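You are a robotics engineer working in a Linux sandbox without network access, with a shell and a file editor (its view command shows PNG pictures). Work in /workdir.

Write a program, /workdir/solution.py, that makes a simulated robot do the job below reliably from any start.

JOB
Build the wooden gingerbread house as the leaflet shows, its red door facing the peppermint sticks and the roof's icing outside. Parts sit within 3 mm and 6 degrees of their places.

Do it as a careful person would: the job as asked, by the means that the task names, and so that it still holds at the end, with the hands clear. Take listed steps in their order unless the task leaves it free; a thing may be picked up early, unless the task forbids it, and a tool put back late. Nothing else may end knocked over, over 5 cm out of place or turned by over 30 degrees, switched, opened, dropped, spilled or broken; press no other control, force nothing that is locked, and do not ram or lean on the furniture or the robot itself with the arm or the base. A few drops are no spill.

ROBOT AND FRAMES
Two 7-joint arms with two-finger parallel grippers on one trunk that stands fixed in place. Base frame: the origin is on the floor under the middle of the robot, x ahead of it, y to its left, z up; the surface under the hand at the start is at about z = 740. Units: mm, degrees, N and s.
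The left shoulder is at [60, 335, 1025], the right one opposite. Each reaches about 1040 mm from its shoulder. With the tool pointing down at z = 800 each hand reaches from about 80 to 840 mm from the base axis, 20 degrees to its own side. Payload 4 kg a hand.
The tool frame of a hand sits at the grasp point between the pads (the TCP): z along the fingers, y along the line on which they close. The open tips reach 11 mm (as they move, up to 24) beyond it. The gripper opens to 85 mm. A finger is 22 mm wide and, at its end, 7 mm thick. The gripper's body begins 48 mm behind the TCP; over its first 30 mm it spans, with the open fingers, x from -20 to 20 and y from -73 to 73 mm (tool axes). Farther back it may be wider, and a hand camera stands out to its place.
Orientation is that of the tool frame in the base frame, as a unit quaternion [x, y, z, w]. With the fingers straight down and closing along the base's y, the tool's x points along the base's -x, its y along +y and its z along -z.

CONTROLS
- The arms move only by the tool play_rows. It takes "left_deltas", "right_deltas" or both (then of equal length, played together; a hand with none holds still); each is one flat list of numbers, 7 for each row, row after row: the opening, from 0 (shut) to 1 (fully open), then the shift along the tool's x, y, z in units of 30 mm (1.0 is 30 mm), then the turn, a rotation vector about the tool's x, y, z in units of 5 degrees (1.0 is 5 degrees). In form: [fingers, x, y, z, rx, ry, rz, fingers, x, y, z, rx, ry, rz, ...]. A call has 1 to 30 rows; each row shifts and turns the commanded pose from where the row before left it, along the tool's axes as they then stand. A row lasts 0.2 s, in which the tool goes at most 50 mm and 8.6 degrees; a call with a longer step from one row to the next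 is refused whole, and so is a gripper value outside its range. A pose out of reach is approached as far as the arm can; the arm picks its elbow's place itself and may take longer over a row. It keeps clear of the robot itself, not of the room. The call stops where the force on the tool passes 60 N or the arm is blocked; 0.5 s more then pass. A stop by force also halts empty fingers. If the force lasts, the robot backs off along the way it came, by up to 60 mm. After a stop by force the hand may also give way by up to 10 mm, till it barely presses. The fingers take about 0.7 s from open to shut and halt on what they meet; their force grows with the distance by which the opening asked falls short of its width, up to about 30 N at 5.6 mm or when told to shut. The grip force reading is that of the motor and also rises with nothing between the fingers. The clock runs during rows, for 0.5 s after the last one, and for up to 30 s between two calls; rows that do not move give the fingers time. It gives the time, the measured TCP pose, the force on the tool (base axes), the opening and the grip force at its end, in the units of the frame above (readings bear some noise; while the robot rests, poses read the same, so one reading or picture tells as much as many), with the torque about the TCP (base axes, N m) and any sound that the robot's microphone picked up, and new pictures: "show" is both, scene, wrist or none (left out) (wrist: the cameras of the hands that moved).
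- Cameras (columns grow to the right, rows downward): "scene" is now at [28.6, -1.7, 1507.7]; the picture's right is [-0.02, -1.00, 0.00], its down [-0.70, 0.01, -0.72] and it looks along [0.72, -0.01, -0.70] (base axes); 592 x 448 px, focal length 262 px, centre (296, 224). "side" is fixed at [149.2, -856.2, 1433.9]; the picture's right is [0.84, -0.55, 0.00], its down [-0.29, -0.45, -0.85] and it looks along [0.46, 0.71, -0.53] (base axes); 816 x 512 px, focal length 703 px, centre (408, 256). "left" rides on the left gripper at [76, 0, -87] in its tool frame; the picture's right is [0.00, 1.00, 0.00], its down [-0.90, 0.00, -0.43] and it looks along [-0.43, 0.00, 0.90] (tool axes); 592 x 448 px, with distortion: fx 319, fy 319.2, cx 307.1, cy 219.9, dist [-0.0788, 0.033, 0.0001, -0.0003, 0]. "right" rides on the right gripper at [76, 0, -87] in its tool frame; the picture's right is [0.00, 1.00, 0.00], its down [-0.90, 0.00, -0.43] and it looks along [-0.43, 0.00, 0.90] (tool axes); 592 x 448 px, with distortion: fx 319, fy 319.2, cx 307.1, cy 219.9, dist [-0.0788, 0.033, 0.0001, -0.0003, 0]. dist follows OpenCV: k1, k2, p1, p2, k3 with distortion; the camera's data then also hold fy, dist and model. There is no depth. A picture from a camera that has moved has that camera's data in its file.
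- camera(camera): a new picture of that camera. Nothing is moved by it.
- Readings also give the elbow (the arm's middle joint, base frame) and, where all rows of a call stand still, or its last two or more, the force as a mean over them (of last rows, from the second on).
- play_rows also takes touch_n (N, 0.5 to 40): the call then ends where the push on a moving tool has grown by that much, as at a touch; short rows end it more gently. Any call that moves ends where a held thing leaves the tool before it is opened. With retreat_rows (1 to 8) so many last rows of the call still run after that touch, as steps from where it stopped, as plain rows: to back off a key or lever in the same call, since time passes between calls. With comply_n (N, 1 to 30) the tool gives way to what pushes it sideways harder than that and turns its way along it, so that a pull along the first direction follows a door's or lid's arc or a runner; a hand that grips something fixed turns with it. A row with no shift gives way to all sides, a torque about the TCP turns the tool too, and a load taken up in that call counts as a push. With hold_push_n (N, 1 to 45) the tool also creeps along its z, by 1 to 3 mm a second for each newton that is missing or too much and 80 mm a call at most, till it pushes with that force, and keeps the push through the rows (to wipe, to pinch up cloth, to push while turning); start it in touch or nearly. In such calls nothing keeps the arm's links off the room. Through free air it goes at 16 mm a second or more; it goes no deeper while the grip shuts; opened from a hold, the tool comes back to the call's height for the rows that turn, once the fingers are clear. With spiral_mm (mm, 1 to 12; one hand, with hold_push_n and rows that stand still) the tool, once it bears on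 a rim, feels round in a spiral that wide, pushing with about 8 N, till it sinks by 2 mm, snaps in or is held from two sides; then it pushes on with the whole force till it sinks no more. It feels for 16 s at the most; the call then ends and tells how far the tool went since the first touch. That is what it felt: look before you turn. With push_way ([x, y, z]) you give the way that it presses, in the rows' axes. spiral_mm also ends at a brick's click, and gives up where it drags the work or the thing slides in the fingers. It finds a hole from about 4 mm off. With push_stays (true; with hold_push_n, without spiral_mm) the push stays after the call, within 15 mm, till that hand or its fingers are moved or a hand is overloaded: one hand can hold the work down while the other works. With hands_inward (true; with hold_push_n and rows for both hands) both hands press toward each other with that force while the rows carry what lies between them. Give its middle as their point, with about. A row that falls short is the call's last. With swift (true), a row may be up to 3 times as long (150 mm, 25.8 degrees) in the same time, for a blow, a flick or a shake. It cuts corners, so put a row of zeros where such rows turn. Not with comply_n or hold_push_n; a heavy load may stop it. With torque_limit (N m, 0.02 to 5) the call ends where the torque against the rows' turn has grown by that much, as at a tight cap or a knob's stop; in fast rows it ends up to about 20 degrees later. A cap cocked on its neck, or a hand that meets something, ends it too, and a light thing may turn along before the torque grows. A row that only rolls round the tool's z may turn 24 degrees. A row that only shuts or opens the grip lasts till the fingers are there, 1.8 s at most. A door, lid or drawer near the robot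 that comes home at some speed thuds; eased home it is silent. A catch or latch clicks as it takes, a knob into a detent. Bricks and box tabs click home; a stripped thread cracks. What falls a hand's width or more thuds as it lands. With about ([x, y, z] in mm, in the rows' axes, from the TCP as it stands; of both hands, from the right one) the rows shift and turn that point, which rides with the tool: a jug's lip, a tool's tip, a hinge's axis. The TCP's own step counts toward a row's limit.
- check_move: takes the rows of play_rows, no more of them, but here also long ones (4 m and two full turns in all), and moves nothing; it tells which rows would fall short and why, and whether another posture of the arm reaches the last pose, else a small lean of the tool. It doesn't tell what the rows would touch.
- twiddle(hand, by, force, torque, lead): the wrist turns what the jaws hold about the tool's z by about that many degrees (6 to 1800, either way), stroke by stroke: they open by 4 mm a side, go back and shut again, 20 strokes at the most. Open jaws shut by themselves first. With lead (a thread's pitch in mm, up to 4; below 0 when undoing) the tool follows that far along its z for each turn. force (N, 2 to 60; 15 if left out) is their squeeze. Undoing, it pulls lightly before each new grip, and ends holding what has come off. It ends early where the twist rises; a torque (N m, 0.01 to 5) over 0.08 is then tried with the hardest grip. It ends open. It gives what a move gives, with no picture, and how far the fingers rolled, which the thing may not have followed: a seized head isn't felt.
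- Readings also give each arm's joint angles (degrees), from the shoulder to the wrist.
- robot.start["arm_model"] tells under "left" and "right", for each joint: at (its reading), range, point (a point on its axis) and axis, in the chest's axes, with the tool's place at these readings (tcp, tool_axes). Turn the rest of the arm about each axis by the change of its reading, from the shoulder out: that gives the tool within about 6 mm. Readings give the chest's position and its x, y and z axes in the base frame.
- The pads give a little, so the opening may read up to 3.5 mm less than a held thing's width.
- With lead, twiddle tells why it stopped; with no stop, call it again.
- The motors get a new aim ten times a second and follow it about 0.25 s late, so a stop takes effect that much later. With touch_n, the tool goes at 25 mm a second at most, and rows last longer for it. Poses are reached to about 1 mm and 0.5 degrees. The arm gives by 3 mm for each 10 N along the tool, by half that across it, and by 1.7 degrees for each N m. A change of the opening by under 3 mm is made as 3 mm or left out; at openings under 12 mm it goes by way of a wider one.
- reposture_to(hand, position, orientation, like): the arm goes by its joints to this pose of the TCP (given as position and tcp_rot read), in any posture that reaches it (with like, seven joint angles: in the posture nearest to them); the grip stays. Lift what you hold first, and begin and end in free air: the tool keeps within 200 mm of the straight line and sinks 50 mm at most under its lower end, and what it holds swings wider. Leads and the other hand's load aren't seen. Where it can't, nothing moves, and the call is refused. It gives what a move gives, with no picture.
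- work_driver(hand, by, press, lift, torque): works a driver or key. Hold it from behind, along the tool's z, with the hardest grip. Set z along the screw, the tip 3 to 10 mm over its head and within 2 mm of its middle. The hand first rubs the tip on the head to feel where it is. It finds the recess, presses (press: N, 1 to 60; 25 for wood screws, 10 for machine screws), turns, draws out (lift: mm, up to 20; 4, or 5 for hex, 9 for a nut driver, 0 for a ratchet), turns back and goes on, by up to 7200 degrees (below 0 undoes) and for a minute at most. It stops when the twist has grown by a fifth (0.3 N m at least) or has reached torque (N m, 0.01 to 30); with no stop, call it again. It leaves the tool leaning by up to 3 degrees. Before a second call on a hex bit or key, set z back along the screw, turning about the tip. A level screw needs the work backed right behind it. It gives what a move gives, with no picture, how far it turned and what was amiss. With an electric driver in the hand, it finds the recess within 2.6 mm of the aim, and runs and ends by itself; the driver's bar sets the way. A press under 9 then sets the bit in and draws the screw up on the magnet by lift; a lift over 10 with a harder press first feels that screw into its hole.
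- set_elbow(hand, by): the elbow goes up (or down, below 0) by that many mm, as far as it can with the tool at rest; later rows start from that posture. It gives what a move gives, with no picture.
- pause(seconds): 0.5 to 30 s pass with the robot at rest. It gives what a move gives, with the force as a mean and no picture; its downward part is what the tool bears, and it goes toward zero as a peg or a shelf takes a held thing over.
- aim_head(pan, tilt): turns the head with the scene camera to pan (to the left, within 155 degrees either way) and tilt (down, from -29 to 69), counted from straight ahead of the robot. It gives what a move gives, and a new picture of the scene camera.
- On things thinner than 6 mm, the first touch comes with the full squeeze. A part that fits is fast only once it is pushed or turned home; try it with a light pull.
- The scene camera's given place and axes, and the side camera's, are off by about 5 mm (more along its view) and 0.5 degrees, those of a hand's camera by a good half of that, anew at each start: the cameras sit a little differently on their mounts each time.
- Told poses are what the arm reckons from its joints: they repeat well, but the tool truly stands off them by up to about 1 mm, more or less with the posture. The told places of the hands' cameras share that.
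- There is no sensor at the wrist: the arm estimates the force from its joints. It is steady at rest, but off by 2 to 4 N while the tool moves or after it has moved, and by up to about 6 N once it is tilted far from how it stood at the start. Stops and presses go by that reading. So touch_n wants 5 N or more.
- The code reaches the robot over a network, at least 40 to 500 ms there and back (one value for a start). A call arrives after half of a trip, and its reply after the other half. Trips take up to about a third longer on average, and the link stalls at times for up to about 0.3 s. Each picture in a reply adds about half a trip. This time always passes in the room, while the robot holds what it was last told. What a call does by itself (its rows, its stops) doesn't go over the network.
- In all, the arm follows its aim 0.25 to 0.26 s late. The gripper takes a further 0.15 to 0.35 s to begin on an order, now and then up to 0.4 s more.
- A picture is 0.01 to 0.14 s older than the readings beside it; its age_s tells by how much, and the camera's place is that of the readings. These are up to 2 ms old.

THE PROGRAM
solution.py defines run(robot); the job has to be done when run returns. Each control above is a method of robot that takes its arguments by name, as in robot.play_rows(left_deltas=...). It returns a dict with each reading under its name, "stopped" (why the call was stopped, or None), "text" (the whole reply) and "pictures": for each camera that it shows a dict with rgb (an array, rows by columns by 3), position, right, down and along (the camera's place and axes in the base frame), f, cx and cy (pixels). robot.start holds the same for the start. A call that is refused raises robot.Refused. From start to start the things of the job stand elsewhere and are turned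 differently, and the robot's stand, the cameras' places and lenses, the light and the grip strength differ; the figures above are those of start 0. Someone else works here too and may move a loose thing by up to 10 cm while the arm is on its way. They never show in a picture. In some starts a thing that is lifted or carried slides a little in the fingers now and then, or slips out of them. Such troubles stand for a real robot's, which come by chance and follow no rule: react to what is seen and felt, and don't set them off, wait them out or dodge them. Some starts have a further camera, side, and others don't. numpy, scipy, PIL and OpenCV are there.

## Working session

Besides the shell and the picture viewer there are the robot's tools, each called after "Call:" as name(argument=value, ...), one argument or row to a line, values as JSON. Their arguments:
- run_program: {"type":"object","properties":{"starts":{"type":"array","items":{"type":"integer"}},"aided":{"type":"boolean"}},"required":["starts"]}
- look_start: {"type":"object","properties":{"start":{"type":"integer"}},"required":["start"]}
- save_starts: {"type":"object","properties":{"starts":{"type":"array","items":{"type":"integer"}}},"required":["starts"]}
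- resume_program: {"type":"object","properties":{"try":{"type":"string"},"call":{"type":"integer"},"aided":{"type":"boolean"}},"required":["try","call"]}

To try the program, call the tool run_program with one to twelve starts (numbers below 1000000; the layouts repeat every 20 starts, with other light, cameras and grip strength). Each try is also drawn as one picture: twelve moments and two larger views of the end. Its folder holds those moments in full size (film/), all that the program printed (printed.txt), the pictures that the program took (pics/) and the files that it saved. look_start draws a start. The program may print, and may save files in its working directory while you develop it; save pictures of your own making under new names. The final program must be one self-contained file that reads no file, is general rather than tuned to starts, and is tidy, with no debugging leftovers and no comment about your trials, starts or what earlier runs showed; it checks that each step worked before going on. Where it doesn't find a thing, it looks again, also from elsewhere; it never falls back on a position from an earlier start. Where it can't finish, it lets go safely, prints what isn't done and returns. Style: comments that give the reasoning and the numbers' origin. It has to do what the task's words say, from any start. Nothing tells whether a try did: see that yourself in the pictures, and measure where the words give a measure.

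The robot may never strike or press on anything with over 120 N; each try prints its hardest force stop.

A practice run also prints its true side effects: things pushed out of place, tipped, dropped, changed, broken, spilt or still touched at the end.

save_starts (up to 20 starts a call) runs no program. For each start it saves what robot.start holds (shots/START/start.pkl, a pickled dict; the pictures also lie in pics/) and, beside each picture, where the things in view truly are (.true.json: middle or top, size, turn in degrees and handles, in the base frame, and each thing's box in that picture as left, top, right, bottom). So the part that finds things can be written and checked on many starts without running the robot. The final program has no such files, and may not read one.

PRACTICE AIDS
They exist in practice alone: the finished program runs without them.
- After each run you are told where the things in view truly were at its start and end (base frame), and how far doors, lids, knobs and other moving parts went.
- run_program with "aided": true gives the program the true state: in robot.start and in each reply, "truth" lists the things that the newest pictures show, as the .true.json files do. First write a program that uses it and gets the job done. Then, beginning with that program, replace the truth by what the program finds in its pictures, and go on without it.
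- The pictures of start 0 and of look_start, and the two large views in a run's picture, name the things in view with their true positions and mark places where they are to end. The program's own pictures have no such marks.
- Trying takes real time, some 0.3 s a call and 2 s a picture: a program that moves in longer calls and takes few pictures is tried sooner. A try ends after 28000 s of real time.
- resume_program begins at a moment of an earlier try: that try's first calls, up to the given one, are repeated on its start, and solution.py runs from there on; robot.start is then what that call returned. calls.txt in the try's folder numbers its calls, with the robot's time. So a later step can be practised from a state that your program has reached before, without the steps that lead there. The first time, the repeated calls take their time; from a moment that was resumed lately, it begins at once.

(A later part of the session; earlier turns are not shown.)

```bash
cd /workdir; cat src/c_vision.py src/d_kit.py
```

```text
# ---------------------------------------------------------------- seeing

class View:
    """A picture with its camera. The camera's told pose is corrected by `world` and by `mount`."""

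    def __init__(self, picture, mount=np.eye(4), white=(200, 200, 200), world=np.eye(4)):
        axes = np.array([picture[k] for k in ('right', 'down', 'along')], float).T
        self.told = world @ pose(picture['position'], Rotation.from_matrix(axes).as_matrix())
        self.pose = self.told @ mount
        self.focal = vec(picture['f'], picture.get('fy', picture['f']))
        self.centre = vec(picture['cx'], picture['cy']) - PIXEL_CENTRE
        self.dist = np.array(picture.get('dist', np.zeros(5)), float)
        self.raw = np.asarray(picture['rgb'], np.float32)
        self.rgb = cv2.GaussianBlur(self.raw, (0, 0), 0.6) * (200 / np.array(white, np.float32))
        self.size = np.array(self.rgb.shape[1::-1])

    def distort(self, x, y):
        k1, k2, p1, p2, k3 = self.dist
        r2 = np.minimum(x * x + y * y, 4)
        gain = 1 + r2 * (k1 + r2 * (k2 + r2 * k3))
        return x * gain + 2 * p1 * x * y + p2 * (r2 + 2 * x * x), y * gain + p1 * (r2 + 2 * y * y) + 2 * p2 * x * y

    def project(self, points):
        local = apply(inverse(self.pose), points)
        depth = np.maximum(local[..., 2], 1e-3)
        return np.stack(self.distort(local[..., 0] / depth, local[..., 1] / depth), -1) * self.focal + self.centre

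    def rays(self, pixels):
        aim = (pixels - self.centre) / self.focal
        flat = aim.copy()
        for _ in range(6):
            flat += aim - np.stack(self.distort(flat[..., 0], flat[..., 1]), -1)
        return unit(np.concatenate([flat, np.ones_like(flat[..., :1])], -1)) @ self.pose[:3, :3].T

    def shows(self, pixels, margin=2):
        return ((pixels > margin) & (pixels < self.size - 1 - margin)).all(-1)

    def sample(self, pixels, image=None):
        """The picture's values at these pixels (at most 30000 by 30000 of them)."""
        image = self.rgb if image is None else image
        grid = np.clip(pixels, -10, 5000).astype(np.float32).reshape(len(pixels), -1, 2)
        values = cv2.remap(image, grid, None, cv2.INTER_LINEAR, borderMode=cv2.BORDER_REPLICATE)
        return values.reshape(pixels.shape[:-1] + image.shape[2:])


PIXEL_CENTRE = 0.5


def cast(view, pixels, bodies):
    """What these pixels ought to show: distance, index of the body (or -1), paint and colour."""
    rays = view.rays(pixels)
    distance = np.full(len(rays), 1e5)
    owner = np.full(len(rays), -1)
    paint = np.full(len(rays), PAINT['table'])
    upward = np.ones(len(rays))
    for index, body in enumerate(bodies):
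        T, shape = body.pose, body.shape
        eye = apply(inverse(T), view.pose[:3, 3])
        to_middle = body.middle - view.pose[:3, 3]
        beyond = to_middle @ to_middle - shape.radius ** 2
        near = np.flatnonzero(rays @ to_middle > np.sqrt(beyond)) if beyond > 0 else np.arange(len(rays))
        if not len(near):
            continue
        local = rays[near] @ T[:3, :3]
        for solid in shape.solids:
            height = solid.planes[:, :3] @ eye + solid.planes[:, 3]
            facing = height > 0
            if not facing.any():
                continue
            closing = -solid.planes[:, :3] @ local.T
            entries = height[facing, None] / np.maximum(closing[facing], 1e-9)
            enter = entries.max(0)
            leave = (height[~facing, None] / np.minimum(closing[~facing], -1e-9)).min(0)
            hit = np.flatnonzero((enter < leave) & (enter < distance[near]))
            rows = near[hit]
            distance[rows], owner[rows], paint[rows] = enter[hit], index, solid.paint
            upward[rows] = (solid.planes[facing, :3] @ T[2, :3])[entries[:, hit].argmax(0)]
        if shape.prints:
            hit = np.flatnonzero(owner[near] == index)
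            paints = paint[near[hit]]
            for figure in shape.prints:
                figure.paint_over(eye + local[hit] * distance[near[hit], None], paints)
            paint[near[hit]] = paints
    # The light comes from above: upright faces show about 0.6 of a top face's brightness.
    return distance, owner, paint, COLOURS[paint] * (0.62 + 0.38 * np.maximum(upward, -0.5))[:, None]


def tint_first(contrast):
    """Plays down brightness, which shadows change, against tint, which they don't."""
    return contrast - 0.6 * contrast.mean(-1, keepdims=True)


class Edges:
    """The edges of some bodies that a view ought to show, and the like edges near them in its picture."""

    CANDIDATES = 3

    def __init__(self, view, bodies, scene, reach):
        self.view = view
        points = np.vstack([apply(b.pose, b.shape.edges[0]) for b in bodies])
        ways = np.vstack([b.shape.edges[1] @ b.pose[:3, :3].T for b in bodies])
        pixels = view.project(points)
        tangent = view.project(points + ways) - pixels
        distance = np.linalg.norm(points - view.pose[:3, 3], axis=1)
        # Edges that point at the camera tell nothing; of the others, one point in 3 px is enough.
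        speed = np.linalg.norm(tangent, axis=1)
        spacing = np.concatenate([np.full(len(b.shape.edges[0]), b.shape.spacing) for b in bodies])
        keep = view.shows(pixels, 4) & (speed * distance > 0.25 * view.focal[0])
        keep &= (np.arange(len(points)) * 0.618034) % 1 < speed * spacing / 3
        keep[keep] = cast(view, pixels[keep], scene)[0] > distance[keep] - 0.3
        points, pixels, normal = points[keep], pixels[keep], unit(tangent[keep])[:, ::-1] * (-1, 1)
        # Only clean steps count, with one colour for 1.7 px on either side.
        beside = pixels[:, None] + vec(-1.7, -0.4, 0.4, 1.7)[:, None] * normal[:, None]
        _, owner, paint, colour = cast(view, beside.reshape(-1, 2), scene)
        colour = colour.reshape(-1, 4, 3)
        contrast = tint_first((colour[:, 2] - colour[:, 1]) / (colour[:, 2] + colour[:, 1]))
        wider = tint_first((colour[:, 3] - colour[:, 0]) / (colour[:, 3] + colour[:, 0]))
        strength = np.linalg.norm(contrast, axis=1)
        keep = (strength > 0.1) & (np.linalg.norm(wider - contrast, axis=1) < 0.5 * strength)
        # The hands are modelled roughly, but for their pads.
        unsure = [PAINT['hand']] if bodies[0].name == 'hand' else [PAINT['hand'], PAINT['pad']]
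        keep &= ~np.isin(paint.reshape(-1, 4), unsure).any(1)
        self.points, self.pixels, self.normal = points[keep], pixels[keep], normal[keep]
        self.count = keep.sum()
        self.found = self.merit = np.zeros((0, self.CANDIDATES))
        if self.count:
            self.search(contrast[keep], reach)

    def search(self, contrast, reach):
        """Looks across each edge, `reach` px either way, for steps of the expected colour."""
        across = np.arange(-reach - 2, reach + 2.1, 0.5)
        line = self.pixels[:, None] + across[:, None] * self.normal[:, None]
        tangent = self.normal[:, None, ::-1] * (1, -1)
        profile = sum(self.view.sample(line + k * tangent) for k in (-1.2, 0, 1.2)) / 3
        before, after = profile[:, :-6], profile[:, 6:]
        strength = np.linalg.norm(contrast, axis=1, keepdims=True)
        seen = tint_first((after - before) / (after + before + 16))
        agreeing = (seen * contrast[:, None]).sum(2) / strength
        merit = np.clip(agreeing / np.minimum(0.5 * strength, 0.15), 0, 1) * (agreeing / (np.linalg.norm(seen, axis=2) + 0.01)) ** 2
        level = (after + before).mean(1) + 16
        slope = ((profile[:, 5:-1] - profile[:, 1:-5]) * (tint_first(contrast) / level)[:, None]).sum(2)
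        left, middle, right = slope[:, :-2], slope[:, 1:-1], slope[:, 2:]
        merit = np.where((middle > left) & (middle >= right) & (merit[:, 1:-1] > 0.25), merit[:, 1:-1], 0)
        place = across[4:-4] + 0.25 * (left - right) / np.minimum(left + right - 2 * middle, -1e-9)
        best = np.argsort(-merit * (1 - 0.3 * abs(across[4:-4]) / reach), axis=1)[:, :self.CANDIDATES]
        self.found, self.merit = np.take_along_axis(place, best, 1), np.take_along_axis(merit, best, 1)

    def rates(self, frame):
        """How many px each edge moves across itself per mm and degree of a step in `frame`."""
        moved = (apply(frame @ step_pose(step) @ inverse(frame), self.points) for step in np.eye(6) * 0.02)
        return np.stack([((self.view.project(p) - self.pixels) * self.normal).sum(1) / 0.02 for p in moved], 1)


class Fit:
    """Moves a body, with what rides on it, till its edges lie on those in the pictures.

    `doubt` is how far off it may be (mm and degrees, along and about the axes of `frame`).
    Afterwards `match` is the share of its edges that were found within a pixel, `count` their
    number, `step` the move and `information` the inverse covariance that the pictures alone give.
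    """

    NOISE = 1.0     # px; about three times the scatter, as neighbours on an edge err alike

    def __init__(self, body, views, scene, doubt, frame=None, riders=(), reaches=(6, 3)):
        start = body.pose
        frame = start if frame is None else frame
        prior = np.diag(1 / np.array(doubt, float) ** 2)
        self.step, self.match, self.count, self.information = np.zeros(6), 0.0, 0, np.zeros((6, 6))
        for reach in reaches:
            self.edges = [Edges(view, [body, *riders], scene, reach) for view in views]
            self.count = sum(e.count for e in self.edges)
            if self.count < 8:
                self.match = 0.0
                break
            rates = np.vstack([e.rates(frame @ step_pose(self.step)) for e in self.edges])
            found = np.vstack([e.found for e in self.edges])
            merit = np.vstack([e.merit for e in self.edges])
            self.step = self.step + self.solve(rates, found, merit, prior, reach)
            body.put(frame @ step_pose(self.step) @ inverse(frame) @ start, body.parent)

    def solve(self, rates, found, merit, prior, reach):
        """Weighted least squares, in which each edge's pull narrows on its nearest candidate."""
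        change = np.zeros(6)
        for width in np.r_[np.geomspace(0.7 * reach, 0.6, 10), 0.6, 0.6]:
            miss = found - (rates @ change)[:, None]
            like = merit * np.exp(-0.5 * (miss / width) ** 2)
            share = like / (like.sum(1, keepdims=True) + 0.15)
            weight = 1 / max(self.NOISE, width) ** 2
            self.information = weight * (rates.T * share.sum(1)) @ rates
            change = np.linalg.solve(self.information + prior, weight * rates.T @ (share * found).sum(1) - prior @ self.step)
        self.match = ((merit > 0) & (abs(miss) < 1)).any(1).mean()
        return change


def sweep(view, body, riders, scene, span, turns, step):
    """Slides and turns a flat holder to where the picture is most like it; gives the likeness (-1 to 1).

    The pattern is the holder with its parts and a 25 mm rim of the board, as this view would show them.
    """
    T, shape = body.pose, body.shape
    rim = [np.linspace(low - 25, high + 25, 24) for low, high in zip(shape.low[:2], shape.high[:2])]
    pixels = view.project(apply(T, [(x, y, 0) for x in rim[0] for y in rim[1]]))
    ground = Body('ground', Shape([box('board', (-400, 400), (-400, 400), (-30, shape.low[2]))]), T)
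    distance, owner, _, colour = cast(view, pixels, [ground, body, *riders])
    points = apply(inverse(T), view.pose[:3, 3] + view.rays(pixels) * distance[:, None])[owner >= 0]
    pattern = tint_first(np.log(colour[owner >= 0]))
    blur = 0.4 * step * view.focal[0] / np.linalg.norm(T[:3, 3] - view.pose[:3, 3])
    image = tint_first(np.log(cv2.GaussianBlur(view.rgb, (0, 0), blur) + 10))
    grid = np.stack(np.meshgrid(*(np.arange(0, n, 4.0) for n in view.size)), -1)
    hands = [b for b in scene if b.name == 'hand']
    free = (cast(view, grid.reshape(-1, 2), hands)[1] < 0).reshape(grid.shape[:2]).astype(np.float32)
    offsets = np.arange(-span, span + 0.1, step)
    offsets = np.array([(x, y, 0) for x in offsets for y in offsets])
    best = -1.0
    for yaw in turns:
        at = view.project(apply(T @ turn(z=yaw), points) + offsets[:, None])
        weight = (view.shows(at) * view.sample(at / 4, free))[..., None]
        total = weight.sum(1, keepdims=True) + 1
        seen = view.sample(at, image)
        seen, expected = (c - (c * weight).sum(1, keepdims=True) / total for c in (seen, pattern))
        likeness = (weight * seen * expected).sum((1, 2)) / np.sqrt(
            (weight * seen ** 2).sum((1, 2)) * (weight * expected ** 2).sum((1, 2)) + 1e-6)
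        likeness *= np.minimum(1, total[:, 0, 0] / (0.45 * len(points)))
        if likeness.max() > best:
            best = likeness.max()
            body.put(pose(offsets[likeness.argmax()]) @ T @ turn(z=yaw), None)
    return best


# ---------------------------------------------------------------- the kit

BASE_Z = 774.0      # first guess of the base's top: table 740, pastry board 14, base 20
HOUSE_X = 30.0      # the middle of the house, on the base


class Grasp(typing.NamedTuple):
    """The tool's pose in a part's frame, the opening to come with, and the width between the pads."""
    pose: np.ndarray
    opening: float
    width: float


def upright_grasp(kind, yaw):
    """How a standing part is taken from above. The fingers reach 23 mm beyond the TCP."""
    height, aside, tilt, opening, width = dict(
        gable=(98, 0, 0, 26, 6), wall=(58, 0, 0, 26, 6), tree=(58, 0, 0, 26, 6),
        roof=(66, 22, 0, 26, 6),            # beside the notch
        chimney=(50, 0, 0, 50, 30),
        stick=(50, 7, -14, 30, 12),         # for these the hand leans back from the roof's overhang
        gumdrop=(30.5, 4, -12, 36, 21))[kind]
    return Grasp(shift(z=height) @ turn(z=yaw) @ FINGERS_DOWN @ turn(y=tilt) @ shift(aside), opening, width)


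class Part(Body):
    """A part of the house. It starts at `seat` on its block; `place` is its pose on the base."""

    def __init__(self, name, kind, shape, block, seat, place):
        super().__init__(name, shape, seat, block)
        self.kind, self.block, self.seat, self.place = kind, block, seat, place
        self.is_round = kind in ('stick', 'gumdrop')
        # The turns about its own upright after which it looks the same.
        self.turns = range(0, 360, 15) if self.is_round else (0,) if kind == 'roof' or 'door' in name else (0, 180)
        self.state = 'waiting'      # then held and placed; after a fall, lost and then loose


def roof_place(side, slope=SLOPE):
    """A roof panel with its foot in the hooks of one side (1 is the left), at this slope."""
    return (shift(HOUSE_X, side * HOOK[0], HOOK[1]) @ turn(z=-90 * side) @ turn(y=90 - SLOPE)
            @ shift(z=PLATE * np.sin(np.radians(slope - SLOPE))) @ turn(y=SLOPE - slope) @ shift(-PLATE / 2, 0, TAB))


class Kit:
    """The base, the two slotted blocks and the parts, in the order of the leaflet's steps.

    The base's x axis points from the sticks' holes to the house, so the door looks along -x.
    `where` is the base's pose; the blocks' poses are first guesses, which the pictures then correct.
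    """

    def __init__(self, where):
        self.base = Body('snow base', snow_base(), where)
        self.board = Body('board', Shape([box('board', (-160, 160), (-380, 380), (-14, 0))]), where @ shift(10, 0, -20))
        self.table = Body('table', Shape([box('table', (-210, 600), (-1500, 630), (-40, 0))]), shift(z=-14), self.board)
        # The leaflet leans back somewhere behind the board; the hands keep out of all that space.
        self.backdrop = Body('backdrop', Shape([Solid('snow', *([(175, y, 0), (245, y, 260), (500, y, 260), (500, y, 0)]
                                                               for y in (-900, 150)))]), np.eye(4), self.board)
        left = Body('left block', slotted_block(
            [slot(x, 0, 6.8, width) for x, width in ((105, 60.8), (55, 60.8), (5, 44.8), (-45, 44.8))]
            + [slot(-100, y, 6.8, 16.8) for y in (-40, 40)]), where @ shift(10, 250, -2))
        right = Body('right block', slotted_block(
            [slot(105, 0, 6.8, 125.8), slot(55, 0, 6.8, 125.8), slot(-5, 0, 16.8, 14.8)]
            + [circle(-45, y, 6.4) for y in (-55, 55)] + [circle(-100, y, 4.4) for y in (-55, 0, 55)]), where @ shift(10, -250, -2))
        self.blocks = dict(left=left, right=right)
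        self.holders = [self.base, left, right]
        self.parts = [
            Part('window gable', 'gable', gable(False), left, shift(105), shift(75)),
            Part('door gable', 'gable', gable(True), left, shift(55), shift(-15)),
            Part('right wall', 'wall', wall(), left, shift(5), shift(HOUSE_X, -50) @ turn(z=-90)),
            Part('left wall', 'wall', wall(), left, shift(-45), shift(HOUSE_X, 50) @ turn(z=-90)),
            Part('right roof panel', 'roof', roof(), right, shift(55), roof_place(-1)),
            Part('left roof panel', 'roof', roof(), right, shift(105), roof_place(1)),
            Part('chimney', 'chimney', chimney(), right, shift(-5), shift(HOUSE_X, 0, 108.5)),
            Part('left stick', 'stick', stick(), right, shift(-45, 55), shift(-47, 32)),
            Part('right stick', 'stick', stick(), right, shift(-45, -55), shift(-47, -32)),
            Part('left tree', 'tree', tree(), left, shift(-100, -40), shift(-22, 98)),
            Part('right tree', 'tree', tree(), left, shift(-100, 40), shift(-22, -98)),
            Part('red gumdrop', 'gumdrop', gumdrop('red'), right, shift(-100, -55), shift(-76, 80)),
            Part('yellow gumdrop', 'gumdrop', gumdrop('yellow'), right, shift(-100, 55), shift(-80, 0)),
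            Part('green gumdrop', 'gumdrop', gumdrop('green'), right, shift(-100, 0), shift(-76, -80))]

    def on(self, holder):
        return [part for part in self.parts if part.parent is holder]

    @property
    def bodies(self):
        return [self.table, self.board, *self.holders, *(part for part in self.parts if part.state != 'lost')]
```

```bash
cd /workdir; cat src/e_arm.py
```

```text
# ---------------------------------------------------------------- moving

class Trouble(Exception):
    """A step didn't go as planned; the caller looks again and decides what to do."""


def hand_pose(position, yaw, lean=(0, 0)):
    """Fingers down, turned by `yaw` about the vertical, then leaned by a level rotation vector."""
    return pose(position) @ turn(*lean) @ turn(z=yaw) @ FINGERS_DOWN


class Arm:
    """One arm with its gripper and its camera."""

    # A posture well inside all joint ranges, elbow up and outward (the two arms read alike
    # in mirrored postures). With the elbow straight up the arm may flip over at its shoulder.
    POSTURE = [-15.0, 38.0, -55.0, 95.0, 32.0, 65.0, 55.0]
    # The camera in the tool's frame, as the robot's description gives it.
    CAMERA = shift(76.2, 0, -86.9) @ turn(y=-25.45) @ turn(z=90)

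    def __init__(self, robot, name):
        self.robot, self.name = robot, name
        self.side = 1 if name == 'left' else -1
        self.hand = Body('hand', gripper(85), np.eye(4))
        # Corrections: of the arm's base, of the camera's mount and colours, and of the tool's told position.
        self.world, self.mount, self.white, self.offset = np.eye(4), np.eye(4), vec(200, 200, 200), np.zeros(3)
        self.load = self.grasp = None
        self.read(robot.start)
        self.opening = self.width

    @property
    def at(self):
        return self.hand.local

    def read(self, reply):
        self.width = reply[self.name + '_grip_width']
        self.joints = np.array(reply[self.name + '_joint angles'])
        self.hand.local = self.world @ pose(self.offset + reply[self.name + '_position'],
                                            Rotation.from_quat(reply[self.name + '_tcp_rot']).as_matrix())
        self.hand.shape = gripper(int(np.clip(round(self.width), 0, 85)))
        if self.load and (self.width < self.grasp.width - 4 or 'left the tool' in (reply['stopped'] or '')):
            part, self.load = self.load, None
            part.put(part.pose, None)
            part.state = 'lost'
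            raise Trouble('the %s slipped out of the fingers' % part.name)
        return reply

    def rows(self, waypoints, step, swing):
        """Rows along straight lines through the waypoints, and the pose after each row.

        They count from the measured pose, so whatever the tool lags behind its aim is made up for.
        """
        rows, poses, last = [], [], self.at
        for goal in waypoints:
            way, about = goal[:3, 3] - last[:3, 3], pose_step(inverse(last) @ goal)[3:]
            count = int(max(1, np.ceil(np.linalg.norm(way) / step), np.ceil(np.linalg.norm(about) / swing)))
            for _ in range(count):
                move = last[:3, :3].T @ way / count
                rows.append([min(1, self.opening / 85), *(move / 30), *(about / count / 5)])
                last = last @ step_pose(np.r_[move, about / count])
                poses.append(last)
        return rows, poses

    def deltas(self, rows):
        return {self.name + '_deltas': [float(value) for row in rows for value in row]}

    def can_follow(self, waypoints):
        rows, _ = self.rows(waypoints[::-(len(waypoints) // 12 + 1)][::-1], 400, 80)
        return 'would fall short' not in self.robot.check_move(**self.deltas(rows[:30]))['text']

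    def move(self, *waypoints, step=40.0, swing=8.0, touch=None):
        """Goes through the waypoints. With `touch` (N) it stops at a touch and then gives True."""
        rows, poses = self.rows(waypoints, step, swing)
        options = dict(touch_n=touch) if touch else {}
        for first in range(0, len(rows), 30):
            stopped = self.read(self.robot.play_rows(**self.deltas(rows[first:first + 30]), **options))['stopped']
            if stopped and "row's line" in stopped:
                return True
            mm, degrees = apart(self.at, poses[first:first + 30][-1])
            if stopped or mm > 15 or degrees > 5:
                raise Trouble(stopped or 'the %s hand fell short of its aim' % self.name)
        return False

    def grip(self, opening):
        self.opening = opening
        self.move(self.at)

    def reposture(self, goal):
        self.read(self.robot.reposture_to(hand=self.name, position=goal[:3, 3].tolist(), like=self.POSTURE,
                                          orientation=Rotation.from_matrix(goal[:3, :3]).as_quat().tolist()))

    def look(self):
        """A picture, once the arm has stopped creeping. The camera's told pose repeats to 0.1 mm
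        in any posture and the tool's only to 1 mm, so the tool's pose is taken from the camera's."""
        self.read(self.robot.pause(seconds=0.5))
        view = View(self.robot.camera(camera=self.name)['pictures'][self.name], self.mount, self.white, self.world)
        tool = view.told @ inverse(self.CAMERA)
        self.offset = self.offset + tool[:3, 3] - self.at[:3, 3]
        self.hand.local = tool
        return view

    def yaw_and_lean(self, T):
        """The arguments of hand_pose for T. The last joint can't pass its stop, which it meets when the
        hand is turned some 35 degrees inward from yaw 0, so yaw counts on from there."""
        axis = np.cross(-UP, T[:3, 2])
        lean = unit(axis) * np.degrees(np.arctan2(np.linalg.norm(axis), -T[2, 2]))
        level = turn(*-lean) @ T @ FINGERS_DOWN
        yaw = np.degrees(np.arctan2(level[1, 0], level[0, 0]))
        return self.side * ((self.side * yaw + 40) % 360 - 40), lean[:2]

    def between(self, A, B, mm=400, degrees=30):
        """Poses from A to B, at most so far apart, that turn the way which the last joint allows."""
        (yaw_a, lean_a), (yaw_b, lean_b) = self.yaw_and_lean(A), self.yaw_and_lean(B)
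        way = B[:3, 3] - A[:3, 3]
        count = int(max(np.linalg.norm(way) / mm, np.linalg.norm([yaw_b - yaw_a, *(lean_b - lean_a)]) / degrees)) + 1
        return [hand_pose(A[:3, 3] + s * way, yaw_a + s * (yaw_b - yaw_a), lean_a + s * (lean_b - lean_a))
                for s in np.arange(count + 1) / count]


def calibrate(arm, base, sightings):
    """Finds how a hand's camera sits on its mount, and with that where the base is.

    The base stands level and still while the hand turns and leans over it. A sighting is a view,
    the base's pose as fitted to that view alone, and the fit's information.
    """
    start = base.pose
    unseen = np.diag([0.15 ** 2] * 3 + [0.04 ** 2] * 3)     # scatter of the told camera poses

    def misses(x):
        out = [x[:3] / 4, x[3:6] / 0.4, pose_step(start @ step_pose(x[6:]))[3:5] / 0.02]
        for view, seen, information in sightings:
            expected = view.pose @ inverse(view.told @ step_pose(x[:6])) @ start @ step_pose(x[6:])
            root = np.linalg.cholesky(np.linalg.inv(information + np.eye(6) * 1e-3) + unseen)
            out.append(np.linalg.solve(root, pose_step(inverse(seen) @ expected)))
        return np.concatenate(out)

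    x = least_squares(misses, np.zeros(12), loss='soft_l1').x
    arm.mount = step_pose(x[:6])
    base.put(start @ step_pose(x[6:]), None)
    return abs(misses(x)[8:]).max()
```

```bash
cd /workdir; cat src/f_job.py
```

```text
# ---------------------------------------------------------------- the job

GOOD_MATCH = 0.6    # share of edges found: 0.8 to 0.95 where a body is, under 0.4 where it isn't
ROOM = 18.0         # kept free around what is carried; it may have slid 12 mm down the fingers


def lifted(T, height):
    return shift(z=height) @ T


class Job:
    def __init__(self, robot):
        self.robot = robot
        self.arms = {name: Arm(robot, name) for name in ('left', 'right')}
        self.kit = Kit(shift(500, 0, BASE_Z))

    @property
    def scene(self):
        return self.kit.bodies + [arm.hand for arm in self.arms.values()]

    def other(self, arm):
        return self.arms['right' if arm.name == 'left' else 'left']

    # ------------------------------------------------------------ getting about

    def gap(self, arm, tool, limit, opening=None, apart_from=()):
        """How near the hand, and what it holds, would come to anything with the tool at this pose."""
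        others = [b for b in (*self.scene, self.kit.backdrop) if b not in (arm.hand, arm.load, *apart_from)]
        limit = clearance(gripper(round(opening or max(arm.opening, arm.width))), tool, others, limit)
        if arm.load and not opening:
            limit = clearance(arm.load.shape, tool @ arm.load.local, others, limit)
        return limit

    def relief(self):
        """A map of the heights that a hand has to stay above, in cells of 4 mm; gives its look-up."""
        corner = self.kit.base.pose[:2, 3] - 800

        def cells(points):
            return tuple(np.clip((points[:, :2] - corner) / 4, 0, 399).astype(int).T)

        heights = np.full((400, 400), self.kit.base.pose[2, 3], np.float32)
        for part in self.kit.parts:
            if part.state not in ('held', 'lost'):
                points = apply(part.pose, np.vstack([part.shape.frame, part.shape.skin[0]]))
                np.maximum.at(heights, cells(points), points[:, 2])
        heights = cv2.dilate(heights, cv2.getStructuringElement(cv2.MORPH_ELLIPSE, (9, 9)))
        return lambda points: heights[cells(points)] + ROOM, heights.max() + ROOM

    def route(self, arm, goal):
        """Straight up, across, and straight down to the goal.

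        An empty hand crosses above everything. A part is carried as low as there is room, in a bow
        round what stands in the way, so that it has not far to fall if it slips.
        """
        relief, top = self.relief()
        outline = gripper(round(max(arm.opening, arm.width))).frame
        if arm.load:
            outline = np.vstack([outline, apply(arm.load.local, arm.load.shape.frame)])
        line = arm.between(arm.at, goal, 25, 8) if arm.load else arm.between(arm.at, goal)
        across = np.cross(UP, goal[:3, 3] - arm.at[:3, 3])
        routes = []
        for bow in (0, 0.15, -0.15, 0.3, -0.3) if arm.load else (0,):
            poses = [pose(across * bow * np.sin(np.pi * s)) @ T for s, T in zip(np.linspace(0, 1, len(line)), line)]
            needs = vec(*(T[2, 3] + ((relief(p) if arm.load else top) - p[:, 2]).max()
                          for T in poses for p in [apply(T, outline)]))
            needs = np.max([needs, np.r_[arm.at[2, 3], needs[:-1]], np.r_[needs[1:], goal[2, 3]]], axis=0)
            heights = np.minimum(np.maximum.accumulate(needs), np.maximum.accumulate(needs[::-1])[::-1])
            # It stays over the board, well away from the table's edge and the leaflet.
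            astray = max(abs(apply(inverse(self.kit.board.pose), T[:3, 3])[0]) for T in poses) - 125
            routes.append((heights.mean() + 30 * abs(bow) + 3 * max(astray, 0),
                           [lifted(T, height - T[2, 3]) for T, height in zip(poses, heights)] + [goal]))
        return min(routes, key=lambda route: route[0])[1]

    def travel(self, arm, goal, stay_high=False):
        waypoints = self.route(arm, goal)
        if not arm.can_follow(waypoints):
            raise Trouble('the %s hand cannot get there' % arm.name)
        arm.move(*waypoints[:-1] if stay_high else waypoints)

    def rest_pose(self, arm):
        """Beside the base, higher than any part, where neither the other arm nor the head's view is hindered."""
        return self.kit.board.pose @ hand_pose((20, arm.side * 310, 260), arm.side * 90)

    def park(self, arm):
        rest = self.rest_pose(arm)
        if apart(arm.at, rest)[0] > 10:
            self.travel(arm, rest)

    def unwind(self, arm):
        """Parks the arm in its easy posture, from which its joints drift away over many moves."""
        rest = self.rest_pose(arm)
        if arm.at[2, 3] < rest[2, 3] - 10:
            self.park(arm)
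        arm.reposture(rest)

    # ------------------------------------------------------------ finding the kit

    def head_view(self):
        return View(self.robot.camera(camera='scene')['pictures']['scene'])

    def find_kit(self):
        view = View(self.robot.start['pictures']['scene'])
        base = self.kit.base
        sweep(view, base, [], [], 300, range(-40, 41, 20), 20)
        likeness = sweep(view, base, [], [], 24, range(-15, 16, 3), 4)
        if likeness < 0.75:
            raise Trouble('the snow base is not to be seen')
        self.kit = Kit(base.pose)

    def calibrate(self, arm, agreed=None):
        """Shows the empty base to the hand's camera from four sides, one of them aslant."""
        base, sightings = self.kit.base, []
        arm.opening = 50
        for yaw, lean, height in ((90, -30, 80), (180, 0, 100), (90, 0, 100), (0, 0, 100)):
            self.travel(arm, base.pose @ hand_pose((0, 0, height), arm.side * yaw, (arm.side * lean, 0)) @ shift(20))
            view = arm.look()
            sweep(view, base, [], self.scene, 24, range(-4, 5, 2), 4)
            level = base.pose
            fit = Fit(base, [view], self.scene, (5, 5, 5, 0.5, 0.5, 2), reaches=(12, 6, 3))
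            if fit.match < GOOD_MATCH:
                base.put(level, None)
                raise Trouble('the snow base is not where it was seen')
            sightings.append((view, base.pose, fit.information))
            snow = np.median(view.sample(view.project(apply(base.pose, np.insert(circle(0, 0, 65), 2, 0, 1))), view.raw), 0)
            base.put(pose(base.pose[:3, 3], level[:3, :3]), None)
        arm.white = 200 * snow / snow.mean()
        if calibrate(arm, base, sightings) > 6:
            raise Trouble('the snow base was moved while the %s camera was looking at it' % arm.name)
        # The two arms' told poses differ by a few mm; the second is made to agree with the first.
        if agreed is not None and apart(agreed, base.pose)[0] < 6:
            arm.world = agreed @ inverse(base.pose)
            base.put(agreed, None)

    def follow(self, holder, view):
        """Corrects the pose of the base or a block, which stay level, from a hand's view."""
        before, riders = holder.pose, self.kit.on(holder)
        for span in (0, 24, 120):
            if span > 24:
                sweep(view, holder, riders, self.scene, span, range(-30, 31, 10), 12)
            if span:
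                sweep(view, holder, riders, self.scene, 24, range(-8, 9, 2), 4)
            fit = Fit(holder, [view], self.scene, (4, 4, 2, 0.01, 0.01, 2), riders=riders, reaches=(12, 6, 3))
            if fit.match > GOOD_MATCH and fit.count > 60:
                return apart(before, holder.pose)[0]
            holder.put(before, None)
        raise Trouble('the %s is not where it was' % holder.name)

    def go_over(self, arm, holder, goal):
        """Travels to above goal() and looks, till the holder has stayed where it was expected."""
        for _ in range(4):
            self.travel(arm, goal(), stay_high=True)
            view = arm.look()
            if self.follow(holder, view) < 10:
                return view
        raise Trouble('the %s keeps moving' % holder.name)

    def check(self, part, views):
        """Fits the part to the views on its own; gives the fit and leaves the part where it was."""
        local = part.local
        fit = Fit(part, views, self.scene, (1.5, 1.5, 1.5, 2, 2, 2), part.pose @ pose(part.shape.middle))
        part.local = local
        return fit

    # ------------------------------------------------------------ picking

    def take(self, arm, part, grasp):
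        """Comes along the tool's axis to the grasp and shuts the fingers on the part."""
        goal = part.pose @ grasp.pose
        arm.move(goal @ shift(z=-45))
        if arm.move(goal @ shift(z=-10), step=5, touch=10) or arm.move(goal, step=4, touch=10):
            raise Trouble('the fingers met something on their way to the %s' % part.name)
        # The pads centre the part and square it up; along them it stays as it was.
        miss = pose_step(inverse(arm.at) @ goal) * (1, 0, 1, 0, 1, 0)
        arm.grip(0)
        if abs(arm.width - grasp.width) > 3.5:
            arm.grip(grasp.opening)
            raise Trouble('the fingers did not shut on the %s' % part.name)
        part.parent, part.local, part.state = arm.hand, step_pose(miss) @ inverse(grasp.pose), 'held'
        arm.load, arm.grasp = part, grasp

    def pick(self, arm, part):
        """Draws a part out of its block."""
        grasp = upright_grasp(part.kind, arm.side * 90)
        arm.opening = grasp.opening
        view = self.go_over(arm, part.block, lambda: part.pose @ grasp.pose @ shift(z=-50))
        self.check(part, [view])
        self.take(arm, part, grasp)
        arm.move(lifted(arm.at, TAB + 8), step=7)

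    # ------------------------------------------------------------ placing

    def look_at_load(self, arm):
        """Looks at the base and at how the part sits in the fingers; gives how far it has slid down.

        From the hand's camera a slide looks much like a shift sideways; a slide is far the likelier.
        """
        part, view = arm.load, arm.look()
        held, trials = part.pose, []
        upright = pose(apply(arm.at, (0, 0, 12)), hand_pose((0, 0, 0), arm.yaw_and_lean(arm.at)[0])[:3, :3])
        for slide in (0, 4, 8, 12):
            part.put(lifted(held, -slide), arm.hand)
            fit = Fit(part, [view], self.scene, (0.3, 0.3, 2, 0.3, 1, 0.3), upright)
            trials.append((fit.match - 0.08 * (slide > 0), part.pose))
        match, seen = max(trials, key=lambda trial: trial[0])
        seen = seen if match > GOOD_MATCH else held
        part.put(seen, arm.hand)
        if self.follow(self.kit.base, view) > 8:
            raise Trouble('the snow base has been moved')
        return held[2, 3] - seen[2, 3]

    def choose_place(self, arm, part):
        """Of the part's like poses on the base, the one that leaves the opened hand most room."""
        def cost(place):
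            tool = self.kit.base.pose @ place @ inverse(part.local)
            yaw = arm.side * arm.yaw_and_lean(tool)[0]
            return abs(yaw - 80) / 100 + (yaw < -25) * 20 - self.gap(arm, tool, 8, arm.grasp.opening, [self.kit.base])
        return min((part.place @ turn(z=yaw) for yaw in part.turns), key=cost)

    def let_go(self, arm, place, opening):
        part, arm.load = arm.load, None
        part.parent, part.local, part.state = self.kit.base, place, 'placed'
        arm.grip(opening)

    def insert(self, arm, part):
        """Sets a part's tab, peg or tenon into its hole."""
        base, place = self.kit.base, self.choose_place(arm, part)
        depth = 27 if part.kind == 'chimney' else TAB

        def tool(height, aside=(0, 0), yaw=0.0):
            return base.pose @ shift(*aside, height) @ place @ turn(z=yaw) @ inverse(part.local)

        # A wall has only 1 mm to spare on each side between the gables, so it comes down askew;
        # the ornaments come down a little away from the roof's overhang and the gables' hooks.
        askew = 30 * arm.side * (part.kind == 'wall')
        away = 12 * unit(place[:2, 3] - (HOUSE_X, 0)) * (part.kind in ('stick', 'tree', 'gumdrop'))
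        self.go_over(arm, base, lambda: tool(depth + ROOM, away, askew))
        arm.move(tool(arm.at[2, 3] - tool(0)[2, 3], away, askew), tool(depth + ROOM, away, askew), step=20)
        arm.move(tool(depth + ROOM), swing=5)
        slid = self.look_at_load(arm)

        def feel(aside):
            """Lowers the part till it touches; gives how far above home it is if it never slid."""
            start = min(arm.at[2, 3] - tool(0)[2, 3], depth + 10)
            if not arm.move(tool(start + 1, aside), tool(depth + 4, aside), step=4, touch=8):
                arm.move(tool(depth + 2, aside), tool(-4 - max(slid, 0), aside), step=3, touch=8)
            return arm.at[2, 3] - tool(0)[2, 3] + slid

        # Chamfers lead it in from 1.2 mm off, so the tries lie 1.8 mm apart. If it has slid down the
        # fingers, home feels like the rim; then the touches on the true rim tell the two apart.
        tries = [(0, 0), (0, 0), *circle(0, 0, 1.8, 6), *circle(0, 0, 3.4, 10), (0, 0)]
        touches = []
        while tries:
            aside = tries.pop(0)
            height = feel(aside)
            touches.append((height, aside))
            rim = max(touch[0] for touch in touches)
            if height < max(3.5, rim - 7.5):
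                break
            deepest, there = min(touches, key=lambda touch: touch[0])
            if len(touches) == 1 and height < depth - 3:
                tries.insert(0, 4 * unit(place[:2, 0] * np.sign(place[:2, 0] @ (away + 0.1))))
            elif deepest < rim - 7.5 and len(touches) < 30:
                tries.insert(0, there)
            arm.move(lifted(arm.at, depth + 4), step=7)
        else:
            raise Trouble('the %s does not go into its hole' % part.name)
        self.let_go(arm, place, arm.grasp.opening)
        arm.move(arm.at @ shift(z=-50), step=15)
        self.check(part, [arm.look()])

    def lay_roof(self, arm, part):
        """Stands a panel in the hooks and lowers it on one finger, since the other would be trapped under it."""
        base, side = self.kit.base, np.sign(part.place[1, 3])

        def tool(height):
            # 1 mm up the slope, from where it slides into the hooks by itself.
            return base.pose @ roof_place(side, 75) @ shift(0.6, 0, height + 0.8) @ inverse(part.local)

        self.go_over(arm, base, lambda: tool(30))
        arm.move(tool(30), step=20)
        self.look_at_load(arm)
        touched = arm.move(tool(20), tool(10), step=4, touch=6) or arm.move(tool(6), tool(-6), step=2, touch=5)
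        standing = base.pose @ roof_place(side, 75)
        hold = inverse(standing) @ arm.at
        self.let_go(arm, part.place, 24)
        # The upper edge rests on the inner pad, ever nearer its tip. The second panel falls the last
        # 7 degrees, as the finger would otherwise press on the first.
        arc = [(68, 21), (60, 13), (53, 9), (47, 6), (42, 6), (40, 6)]
        if sum(other.kind == 'roof' for other in self.kit.on(base)) > 1:
            arc = arc[:4]
        waypoints = []
        for slope, overlap in arc:
            edge = apply(inverse(roof_place(side, 75)) @ roof_place(side, slope), (PLATE / 2, 0, ROOF_LENGTH - TAB))
            waypoints.append(standing @ pose((edge[0] - 12, hold[1, 3], edge[2] + finger_tip(24) - overlap), hold[:3, :3]))
        arm.move(*waypoints, step=4)
        arm.move(arm.at @ shift(z=-11), step=3)
        arm.move(lifted(arm.at, 50), step=15)
        self.check(part, [arm.look()])

    def install(self, part):
        arm = self.arms['left' if part.block is self.kit.blocks['left'] else 'right']
        self.park(self.other(arm))
        if part.state == 'waiting':
            if arm.joints[1] < 12:
                self.unwind(arm)
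            self.pick(arm, part)
        if part.kind == 'roof':
            self.lay_roof(arm, part)
        else:
            self.insert(arm, part)

    def prepare(self):
        self.find_kit()
        for arm in self.arms.values():
            self.unwind(arm)
        self.calibrate(self.arms['right'])
        self.park(self.arms['right'])
        self.calibrate(self.arms['left'], self.kit.base.pose)
```

```bash
cd /workdir; for f in lib.py rec.py dbg.py drop.py r1.py r2.py lg.sh tr.py pv.py; do echo "#### $f"; cat dev/$f; done
```

```text
#### lib.py
import glob,pickle,json,time
for f in sorted(glob.glob('/workdir/src/[a-y]_*.py')): exec(compile(open(f).read(),f,'exec'),globals())
np.set_printoptions(suppress=True, precision=2, linewidth=200)
def loadpic(f):
    d=json.load(open(f.replace('.png','.json'))); d['rgb']=cv2.imread(f)[:,:,::-1].copy(); return d
def draw(view, edges=(), sc=2, gamma=0.8, crop=None):
    im=(255*(np.clip(view.raw[:,:,::-1],0,255)/255.)**gamma).astype(np.uint8)
    im=cv2.resize(im,None,fx=sc,fy=sc,interpolation=cv2.INTER_CUBIC)
    for e in edges:
        if e.view is not view: continue
        for p,f,m in zip(e.pixels,e.found,e.merit):
            ok=((m>0)&(abs(f)<1)).any()
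            cv2.circle(im,tuple(np.round(((p+.5)*sc-.5)*16).astype(int)),16,(0,255,0) if ok else (255,0,255),-1,cv2.LINE_AA,4)
    if crop: im=im[crop[1]*sc:crop[3]*sc,crop[0]*sc:crop[2]*sc]
    return im
def render(view, scene):
    u,v=np.meshgrid(np.arange(view.size[0]),np.arange(view.size[1]))
    d,o,p,c=cast(view,np.c_[u.ravel(),v.ravel()].astype(float),scene)
    return c.reshape(*u.shape,3)[:,:,::-1].astype(np.uint8), o.reshape(u.shape)
def mont(ims,cols,out):
    h=max(i.shape[0] for i in ims); w=max(i.shape[1] for i in ims)
    ims=[cv2.copyMakeBorder(i,0,h-i.shape[0],0,w-i.shape[1],0) for i in ims]
    while len(ims)%cols: ims.append(np.zeros_like(ims[0]))
    cv2.imwrite(out,np.vstack([np.hstack(ims[r:r+cols]) for r in range(0,len(ims),cols)]))
def label(im,t):
    im=np.ascontiguousarray(im); cv2.putText(im,str(t),(4,14),0,0.5,(0,255,255),1); return im
def rectify(view,T,ur,vr,res=8,grid=10,gamma=0.7):
    """plane x=0 of T, y to the right (flipped if seen from -x), z up"""
    us=np.arange(ur[0],ur[1],1/res);vs=np.arange(vr[1],vr[0],-1/res)
    U,V=np.meshgrid(us,vs)
    q=view.project(apply(T,np.stack([0*U,U,V],-1))).astype(np.float32)
    im=cv2.remap(view.raw[:,:,::-1],q,None,cv2.INTER_CUBIC)
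    im=(255*(np.clip(im,0,255)/255.)**gamma).astype(np.uint8)
    if grid:
        ov=im.copy()
        for a in np.arange(np.ceil(ur[0]/grid)*grid,ur[1],grid):
            x=int(round((a-ur[0])*res)); cv2.line(ov,(x,0),(x,im.shape[0]),(255,255,0),1)
            for o in (im,ov): cv2.putText(o,str(int(a)),(x+2,12),0,0.4,(0,255,255),1)
        for a in np.arange(np.ceil(vr[0]/grid)*grid,vr[1],grid):
            y=int(round((vr[1]-a)*res)); cv2.line(ov,(0,y),(im.shape[1],y),(255,255,0),1)
            for o in (im,ov): cv2.putText(o,str(int(a)),(2,y-2),0,0.4,(0,255,255),1)
        im=cv2.addWeighted(im,0.75,ov,0.25,0)
    return im
def records(run):
    out=[]
    with open(f'/workdir/runs/{run}/rec.pkl','rb') as f:
        while True:
            try: n,kw,r=pickle.load(f)
            except EOFError: break
            if isinstance(r,dict) and r.get('pictures'):
                for p in r['pictures'].values(): p['rgb']=cv2.imdecode(p['rgb'],-1)
            out.append((n,kw,r))
    return out
def pictures(run):
    """list of dict(cam,pic,tool{left,right},width{},truth)"""
    out=[];last=None
    for i,(n,kw,r) in enumerate(records(run)):
        if not isinstance(r,dict): continue
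        if 'left_position' in r: last=r
        if n!='start':
            for cam,p in (r.get('pictures') or {}).items():
                out.append(dict(call=i,cam=cam,pic=p,truth=r.get('truth'),tool={a:pose(last[a+'_position'],Rotation.from_quat(last[a+'_tcp_rot']).as_matrix()) for a in ('left','right')},width={a:last[a+'_grip_width'] for a in ('left','right')}))
    return out
#### rec.py
import pickle, time
np.set_printoptions(suppress=True, precision=2, linewidth=200)
class Rec:
    """dev only: records every call so a run can be replayed offline"""
    def __init__(s, robot):
        s._r = robot; s.Refused = robot.Refused; s.start = robot.start
        s._f = open('rec.pkl', 'wb'); s._dump(('start', {}, s._pack(robot.start)))
    def _dump(s, x): pickle.dump(x, s._f); s._f.flush()
    def _pack(s, r):
        r = dict(r)
        if r.get('pictures'):
            r['pictures'] = {k: {**p, 'rgb': cv2.imencode('.png', np.asarray(p['rgb']))[1]} for k, p in r['pictures'].items()}
        return r
    def __getattr__(s, name):
        f = getattr(s._r, name)
        def call(**kw):
            try: r = f(**kw)
            except s.Refused as e:
                s._dump((name, kw, ('refused', str(e)))); raise
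            s._dump((name, kw, s._pack(r))); return r
        return call
#### dbg.py

# ======== dev only: logging
import sys, traceback
LOG = open('log.txt', 'w')
CTX = dict(truth=None, t=0, n=0)
def log(*a):
    print('[%d %.0f]' % (CTX['n'], CTX['t']), *a, file=LOG); LOG.flush()
_dump = Rec._dump
def _dump2(s, x):
    _dump(s, x); n, kw, r = x
    if n != 'start': CTX['n'] += 1
    if isinstance(r, dict):
        CTX['t'] = r.get('time_s', CTX['t'])
        if r.get('truth') and r.get('pictures'): CTX['truth'] = r['truth']
        if r.get('stopped') and "row's line" not in r['stopped']: log('STOPPED', r['stopped'])
        snd = [l for l in r.get('text', '').split('\n') if 'sound' in l or 'heard' in l]
        if snd: log('SOUND', snd)
        if n == 'check_move' and 'would fall short' in r['text']: log('CHECK', r['text'][:300].replace('\n', ' | '))
Rec._dump = _dump2
def truth_of(b):
    key = {'wall': 'side wall', 'roof': 'roof', 'stick': 'stick', 'tree': 'tree'}.get(getattr(b, 'kind', ''), 'slotted' if 'block' in b.name else b.name)
    c = [t for t in CTX['truth'] or [] if key in t['name']]
    if not c: return ''
    t = min(c, key=lambda t: np.linalg.norm(t['centre'] - b.middle))
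    return 'truth-model %s yaw %s tilt %s' % (t['centre'] - b.middle, t['yaw'], t['tilt'])
_fit = Fit.__init__
QUIET = [0]
def _fit2(s, body, *a, **k):
    _fit(s, body, *a, **k)
    if not QUIET[0]: log('   fit', body.name, 'match %.2f n %d' % (s.match, s.count), s.step, truth_of(body))
Fit.__init__ = _fit2
_move = Arm.move
def _move2(s, *w, **k):
    r = _move(s, *w, **k)
    log('   move', s.name, k.get('touch') or '', 'TOUCH' if r else '', 'at', s.at[:3, 3], 'err', s.at[:3, 3] - w[-1][:3, 3], '%.2f' % apart(s.at, w[-1])[1], 'w', s.width, 'q', s.joints.round().astype(int))
    return r
Arm.move = _move2
def _wrap(name):
    f = getattr(Job, name)
    def g(s, *a, **k):
        log(name, *[x.name for x in a if hasattr(x, 'name')])
        return f(s, *a, **k)
    setattr(Job, name, g)
for _n in ('calibrate', 'pick', 'insert', 'lay_roof', 'unwind', 'look_at_load'): _wrap(_n)
_cal = calibrate
def calibrate(arm, base, s):
    r = _cal(arm, base, s); log('MOUNT', arm.name, pose_step(arm.mount), 'base', pose_step(base.pose), 'worst %.1f' % r, arm.white); return r
#### drop.py

# ======== dev only: practice drops
RNG = np.random.default_rng(int(time.time() * 1e6) % 2 ** 32)
DROP = set()
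_travel = Job.travel
def _travel2(s, arm, goal, stay_high=False):
    if arm.load and arm.load.name in DROP:
        DROP.discard(arm.load.name)
        w = s.route(arm, goal)[:-1]
        k = int(RNG.integers(1, len(w)))
        rows, _ = arm.rows(w[:k + 1], 40, 8)
        for r in rows[-3:]: r[0] = (arm.grasp.width + 8) / 85
        part = arm.load; arm.load = None
        arm.read(s.robot.play_rows(**arm.deltas(rows[:30])))
        arm.grip(arm.grasp.width + 12)
        part.put(part.pose, None); part.state = 'lost'
        log('PRACTICE DROP', part.name, k, len(w), part.middle - s.kit.base.pose[:3, 3])
        raise Trouble('practice drop')
    return _travel(s, arm, goal, stay_high)
Job.travel = _travel2
#### r1.py

def run(robot):
    job = Job(Rec(robot))
    job.prepare()
    for part in job.kit.parts:
        try:
            job.install(part)
        except Trouble as e:
            print('TROUBLE', part.name, e); log('TROUBLE', part.name, e)
            arm = job.arms['left' if part.block is job.kit.blocks['left'] else 'right']
            if part.state != 'lost': break
            p = part.middle; print('lost at', p - job.kit.base.pose[:3, 3])
            arm.opening = 85
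            arm.move(lifted(arm.at, max(10, 960 - arm.at[2, 3])))
            for yaw in (0, 90, 180):
                try:
                    job.travel(arm, hand_pose((p[0], p[1], 960), arm.side * yaw)); arm.look()
                    log('LOOK', truth_of(part))
                except Trouble as e: log(e)
            print(truth_of(part), part.middle)
            job.park(arm); job.head_view()
    for arm in job.arms.values():
        if not arm.load: job.park(arm)
    job.head_view()
    for b in job.kit.parts: log('END', b.name, b.state, truth_of(b))
    print('time', CTX['t'], [b.name for b in job.kit.parts if b.state != 'placed'])
#### r2.py

def run(robot):
    job = Job(Rec(robot))
    job.prepare()
    P = job.kit.parts
    mode = int(RNG.integers(0, 5))
    idx = {0: [0, 2, 4, 6, 7, 11], 1: [1, 3, 5, 6, 9, 12], 2: [2, 4, 8, 10, 13], 3: [3, 5, 7, 9, 11], 4: [6, 8, 10, 12, 13]}[mode]
    DROP.update(P[i].name for i in idx)
    print('mode', mode)
    samples = []
    for i, part in enumerate(P):
        if i not in idx and (i > 6 or (i > 3 and any(p.state == 'lost' and p.kind in ('gable', 'roof') for p in P))): continue
        arm = job.arms['left' if part.block is job.kit.blocks['left'] else 'right']
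        try:
            job.install(part)
        except Trouble as e:
            log('TROUBLE', part.name, e)
            if part.state != 'lost': print('TROUBLE', part.name, e); break
            p = part.middle; views = []
            arm.opening = 85
            arm.move(lifted(arm.at, max(10, 960 - arm.at[2, 3])))
            for yaw in (0, 90, 180):
                try:
                    job.travel(arm, hand_pose((p[0], p[1], 975), arm.side * yaw)); arm.look()
                    views.append((CTX['n'], arm.name, arm.mount, arm.white, arm.world, {a.name: (a.at, a.width) for a in job.arms.values()}, CTX['truth']))
                except Trouble as e: log(e)
            log('LOOK', truth_of(part))
            samples.append((part.name, views, [(b.name, b.pose, getattr(b, 'state', None)) for b in (job.kit.board, *job.kit.holders, *P)]))
            pickle.dump(samples, open('samples.pkl', 'wb'))
    for arm in job.arms.values():
        if not arm.load: job.park(arm)
    print('time', CTX['t'])
#### lg.sh
#!/bin/bash
# lg.sh run [from-call] [to-call]
awk -v a=${2:-0} -v b=${3:-99999} '{n=substr($1,2)+0; if(n>=a&&n<=b)print}' /workdir/runs/$1/log.txt | sed 's/truth-model/tm/; s/  */ /g; s/\[ /[/g; s/ \]/]/g; s/ q \[.*//; s/match //' | cut -c1-150
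#### tr.py
# tr.py run name... : changes of the truth over the calls
exec(open('/workdir/dev/lib.py').read())
import sys
last={}
for i,(n,kw,r) in enumerate(records(sys.argv[1])):
    if isinstance(r,dict) and r.get('pictures'):
        for name in sys.argv[2:]:
            now=sorted((tuple(int(c) for c in t['centre']),int(t['yaw']),t['tilt']) for t in r.get('truth') or [] if name in t['name'])
            new=[x for x in now if x not in last.get(name,[])]
            if new: print(i,name,*new)
            if now: last[name]=now if len(now)>=len(last.get(name,[])) else last[name]+now
#### pv.py
# pv.py run out call... : montage of the pictures of these calls
exec(open('/workdir/dev/lib.py').read())
import sys
R=records(sys.argv[1]); ims=[]
for c in sys.argv[3:]:
    for cam,p in R[int(c)][2]['pictures'].items(): ims.append(label(p['rgb'][:,:,::-1].copy(),f'{c} {cam}'))
mont(ims,3,sys.argv[2])
```

View /workdir/start0/pics/000_scene.png

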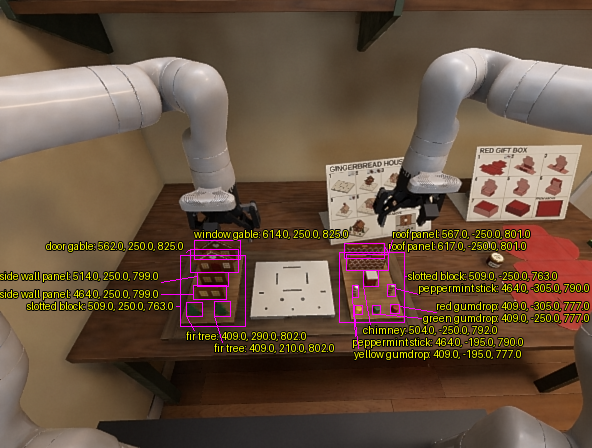

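```bash
cd /workdir; ls runs/013_start26 runs/013_start26/film; cat runs/013_start26/printed.txt; cat runs/013_start29/printed.txt
```

```text
runs/013_start26:
calls.txt
film
film.png
log.txt
pics
printed.txt
rec.pkl
solution.py

runs/013_start26/film:
00_0s.png
01_16s.png
02_27s.png
03_43s.png
04_54s.png
05_71s.png
06_82s.png
07_98s.png
08_111s.png
09_134s.png
10_153s.png
11_171s.png
mode 4
TROUBLE left wall the snow base is not where it was
time 171.2
mode 4
time 450.4
```

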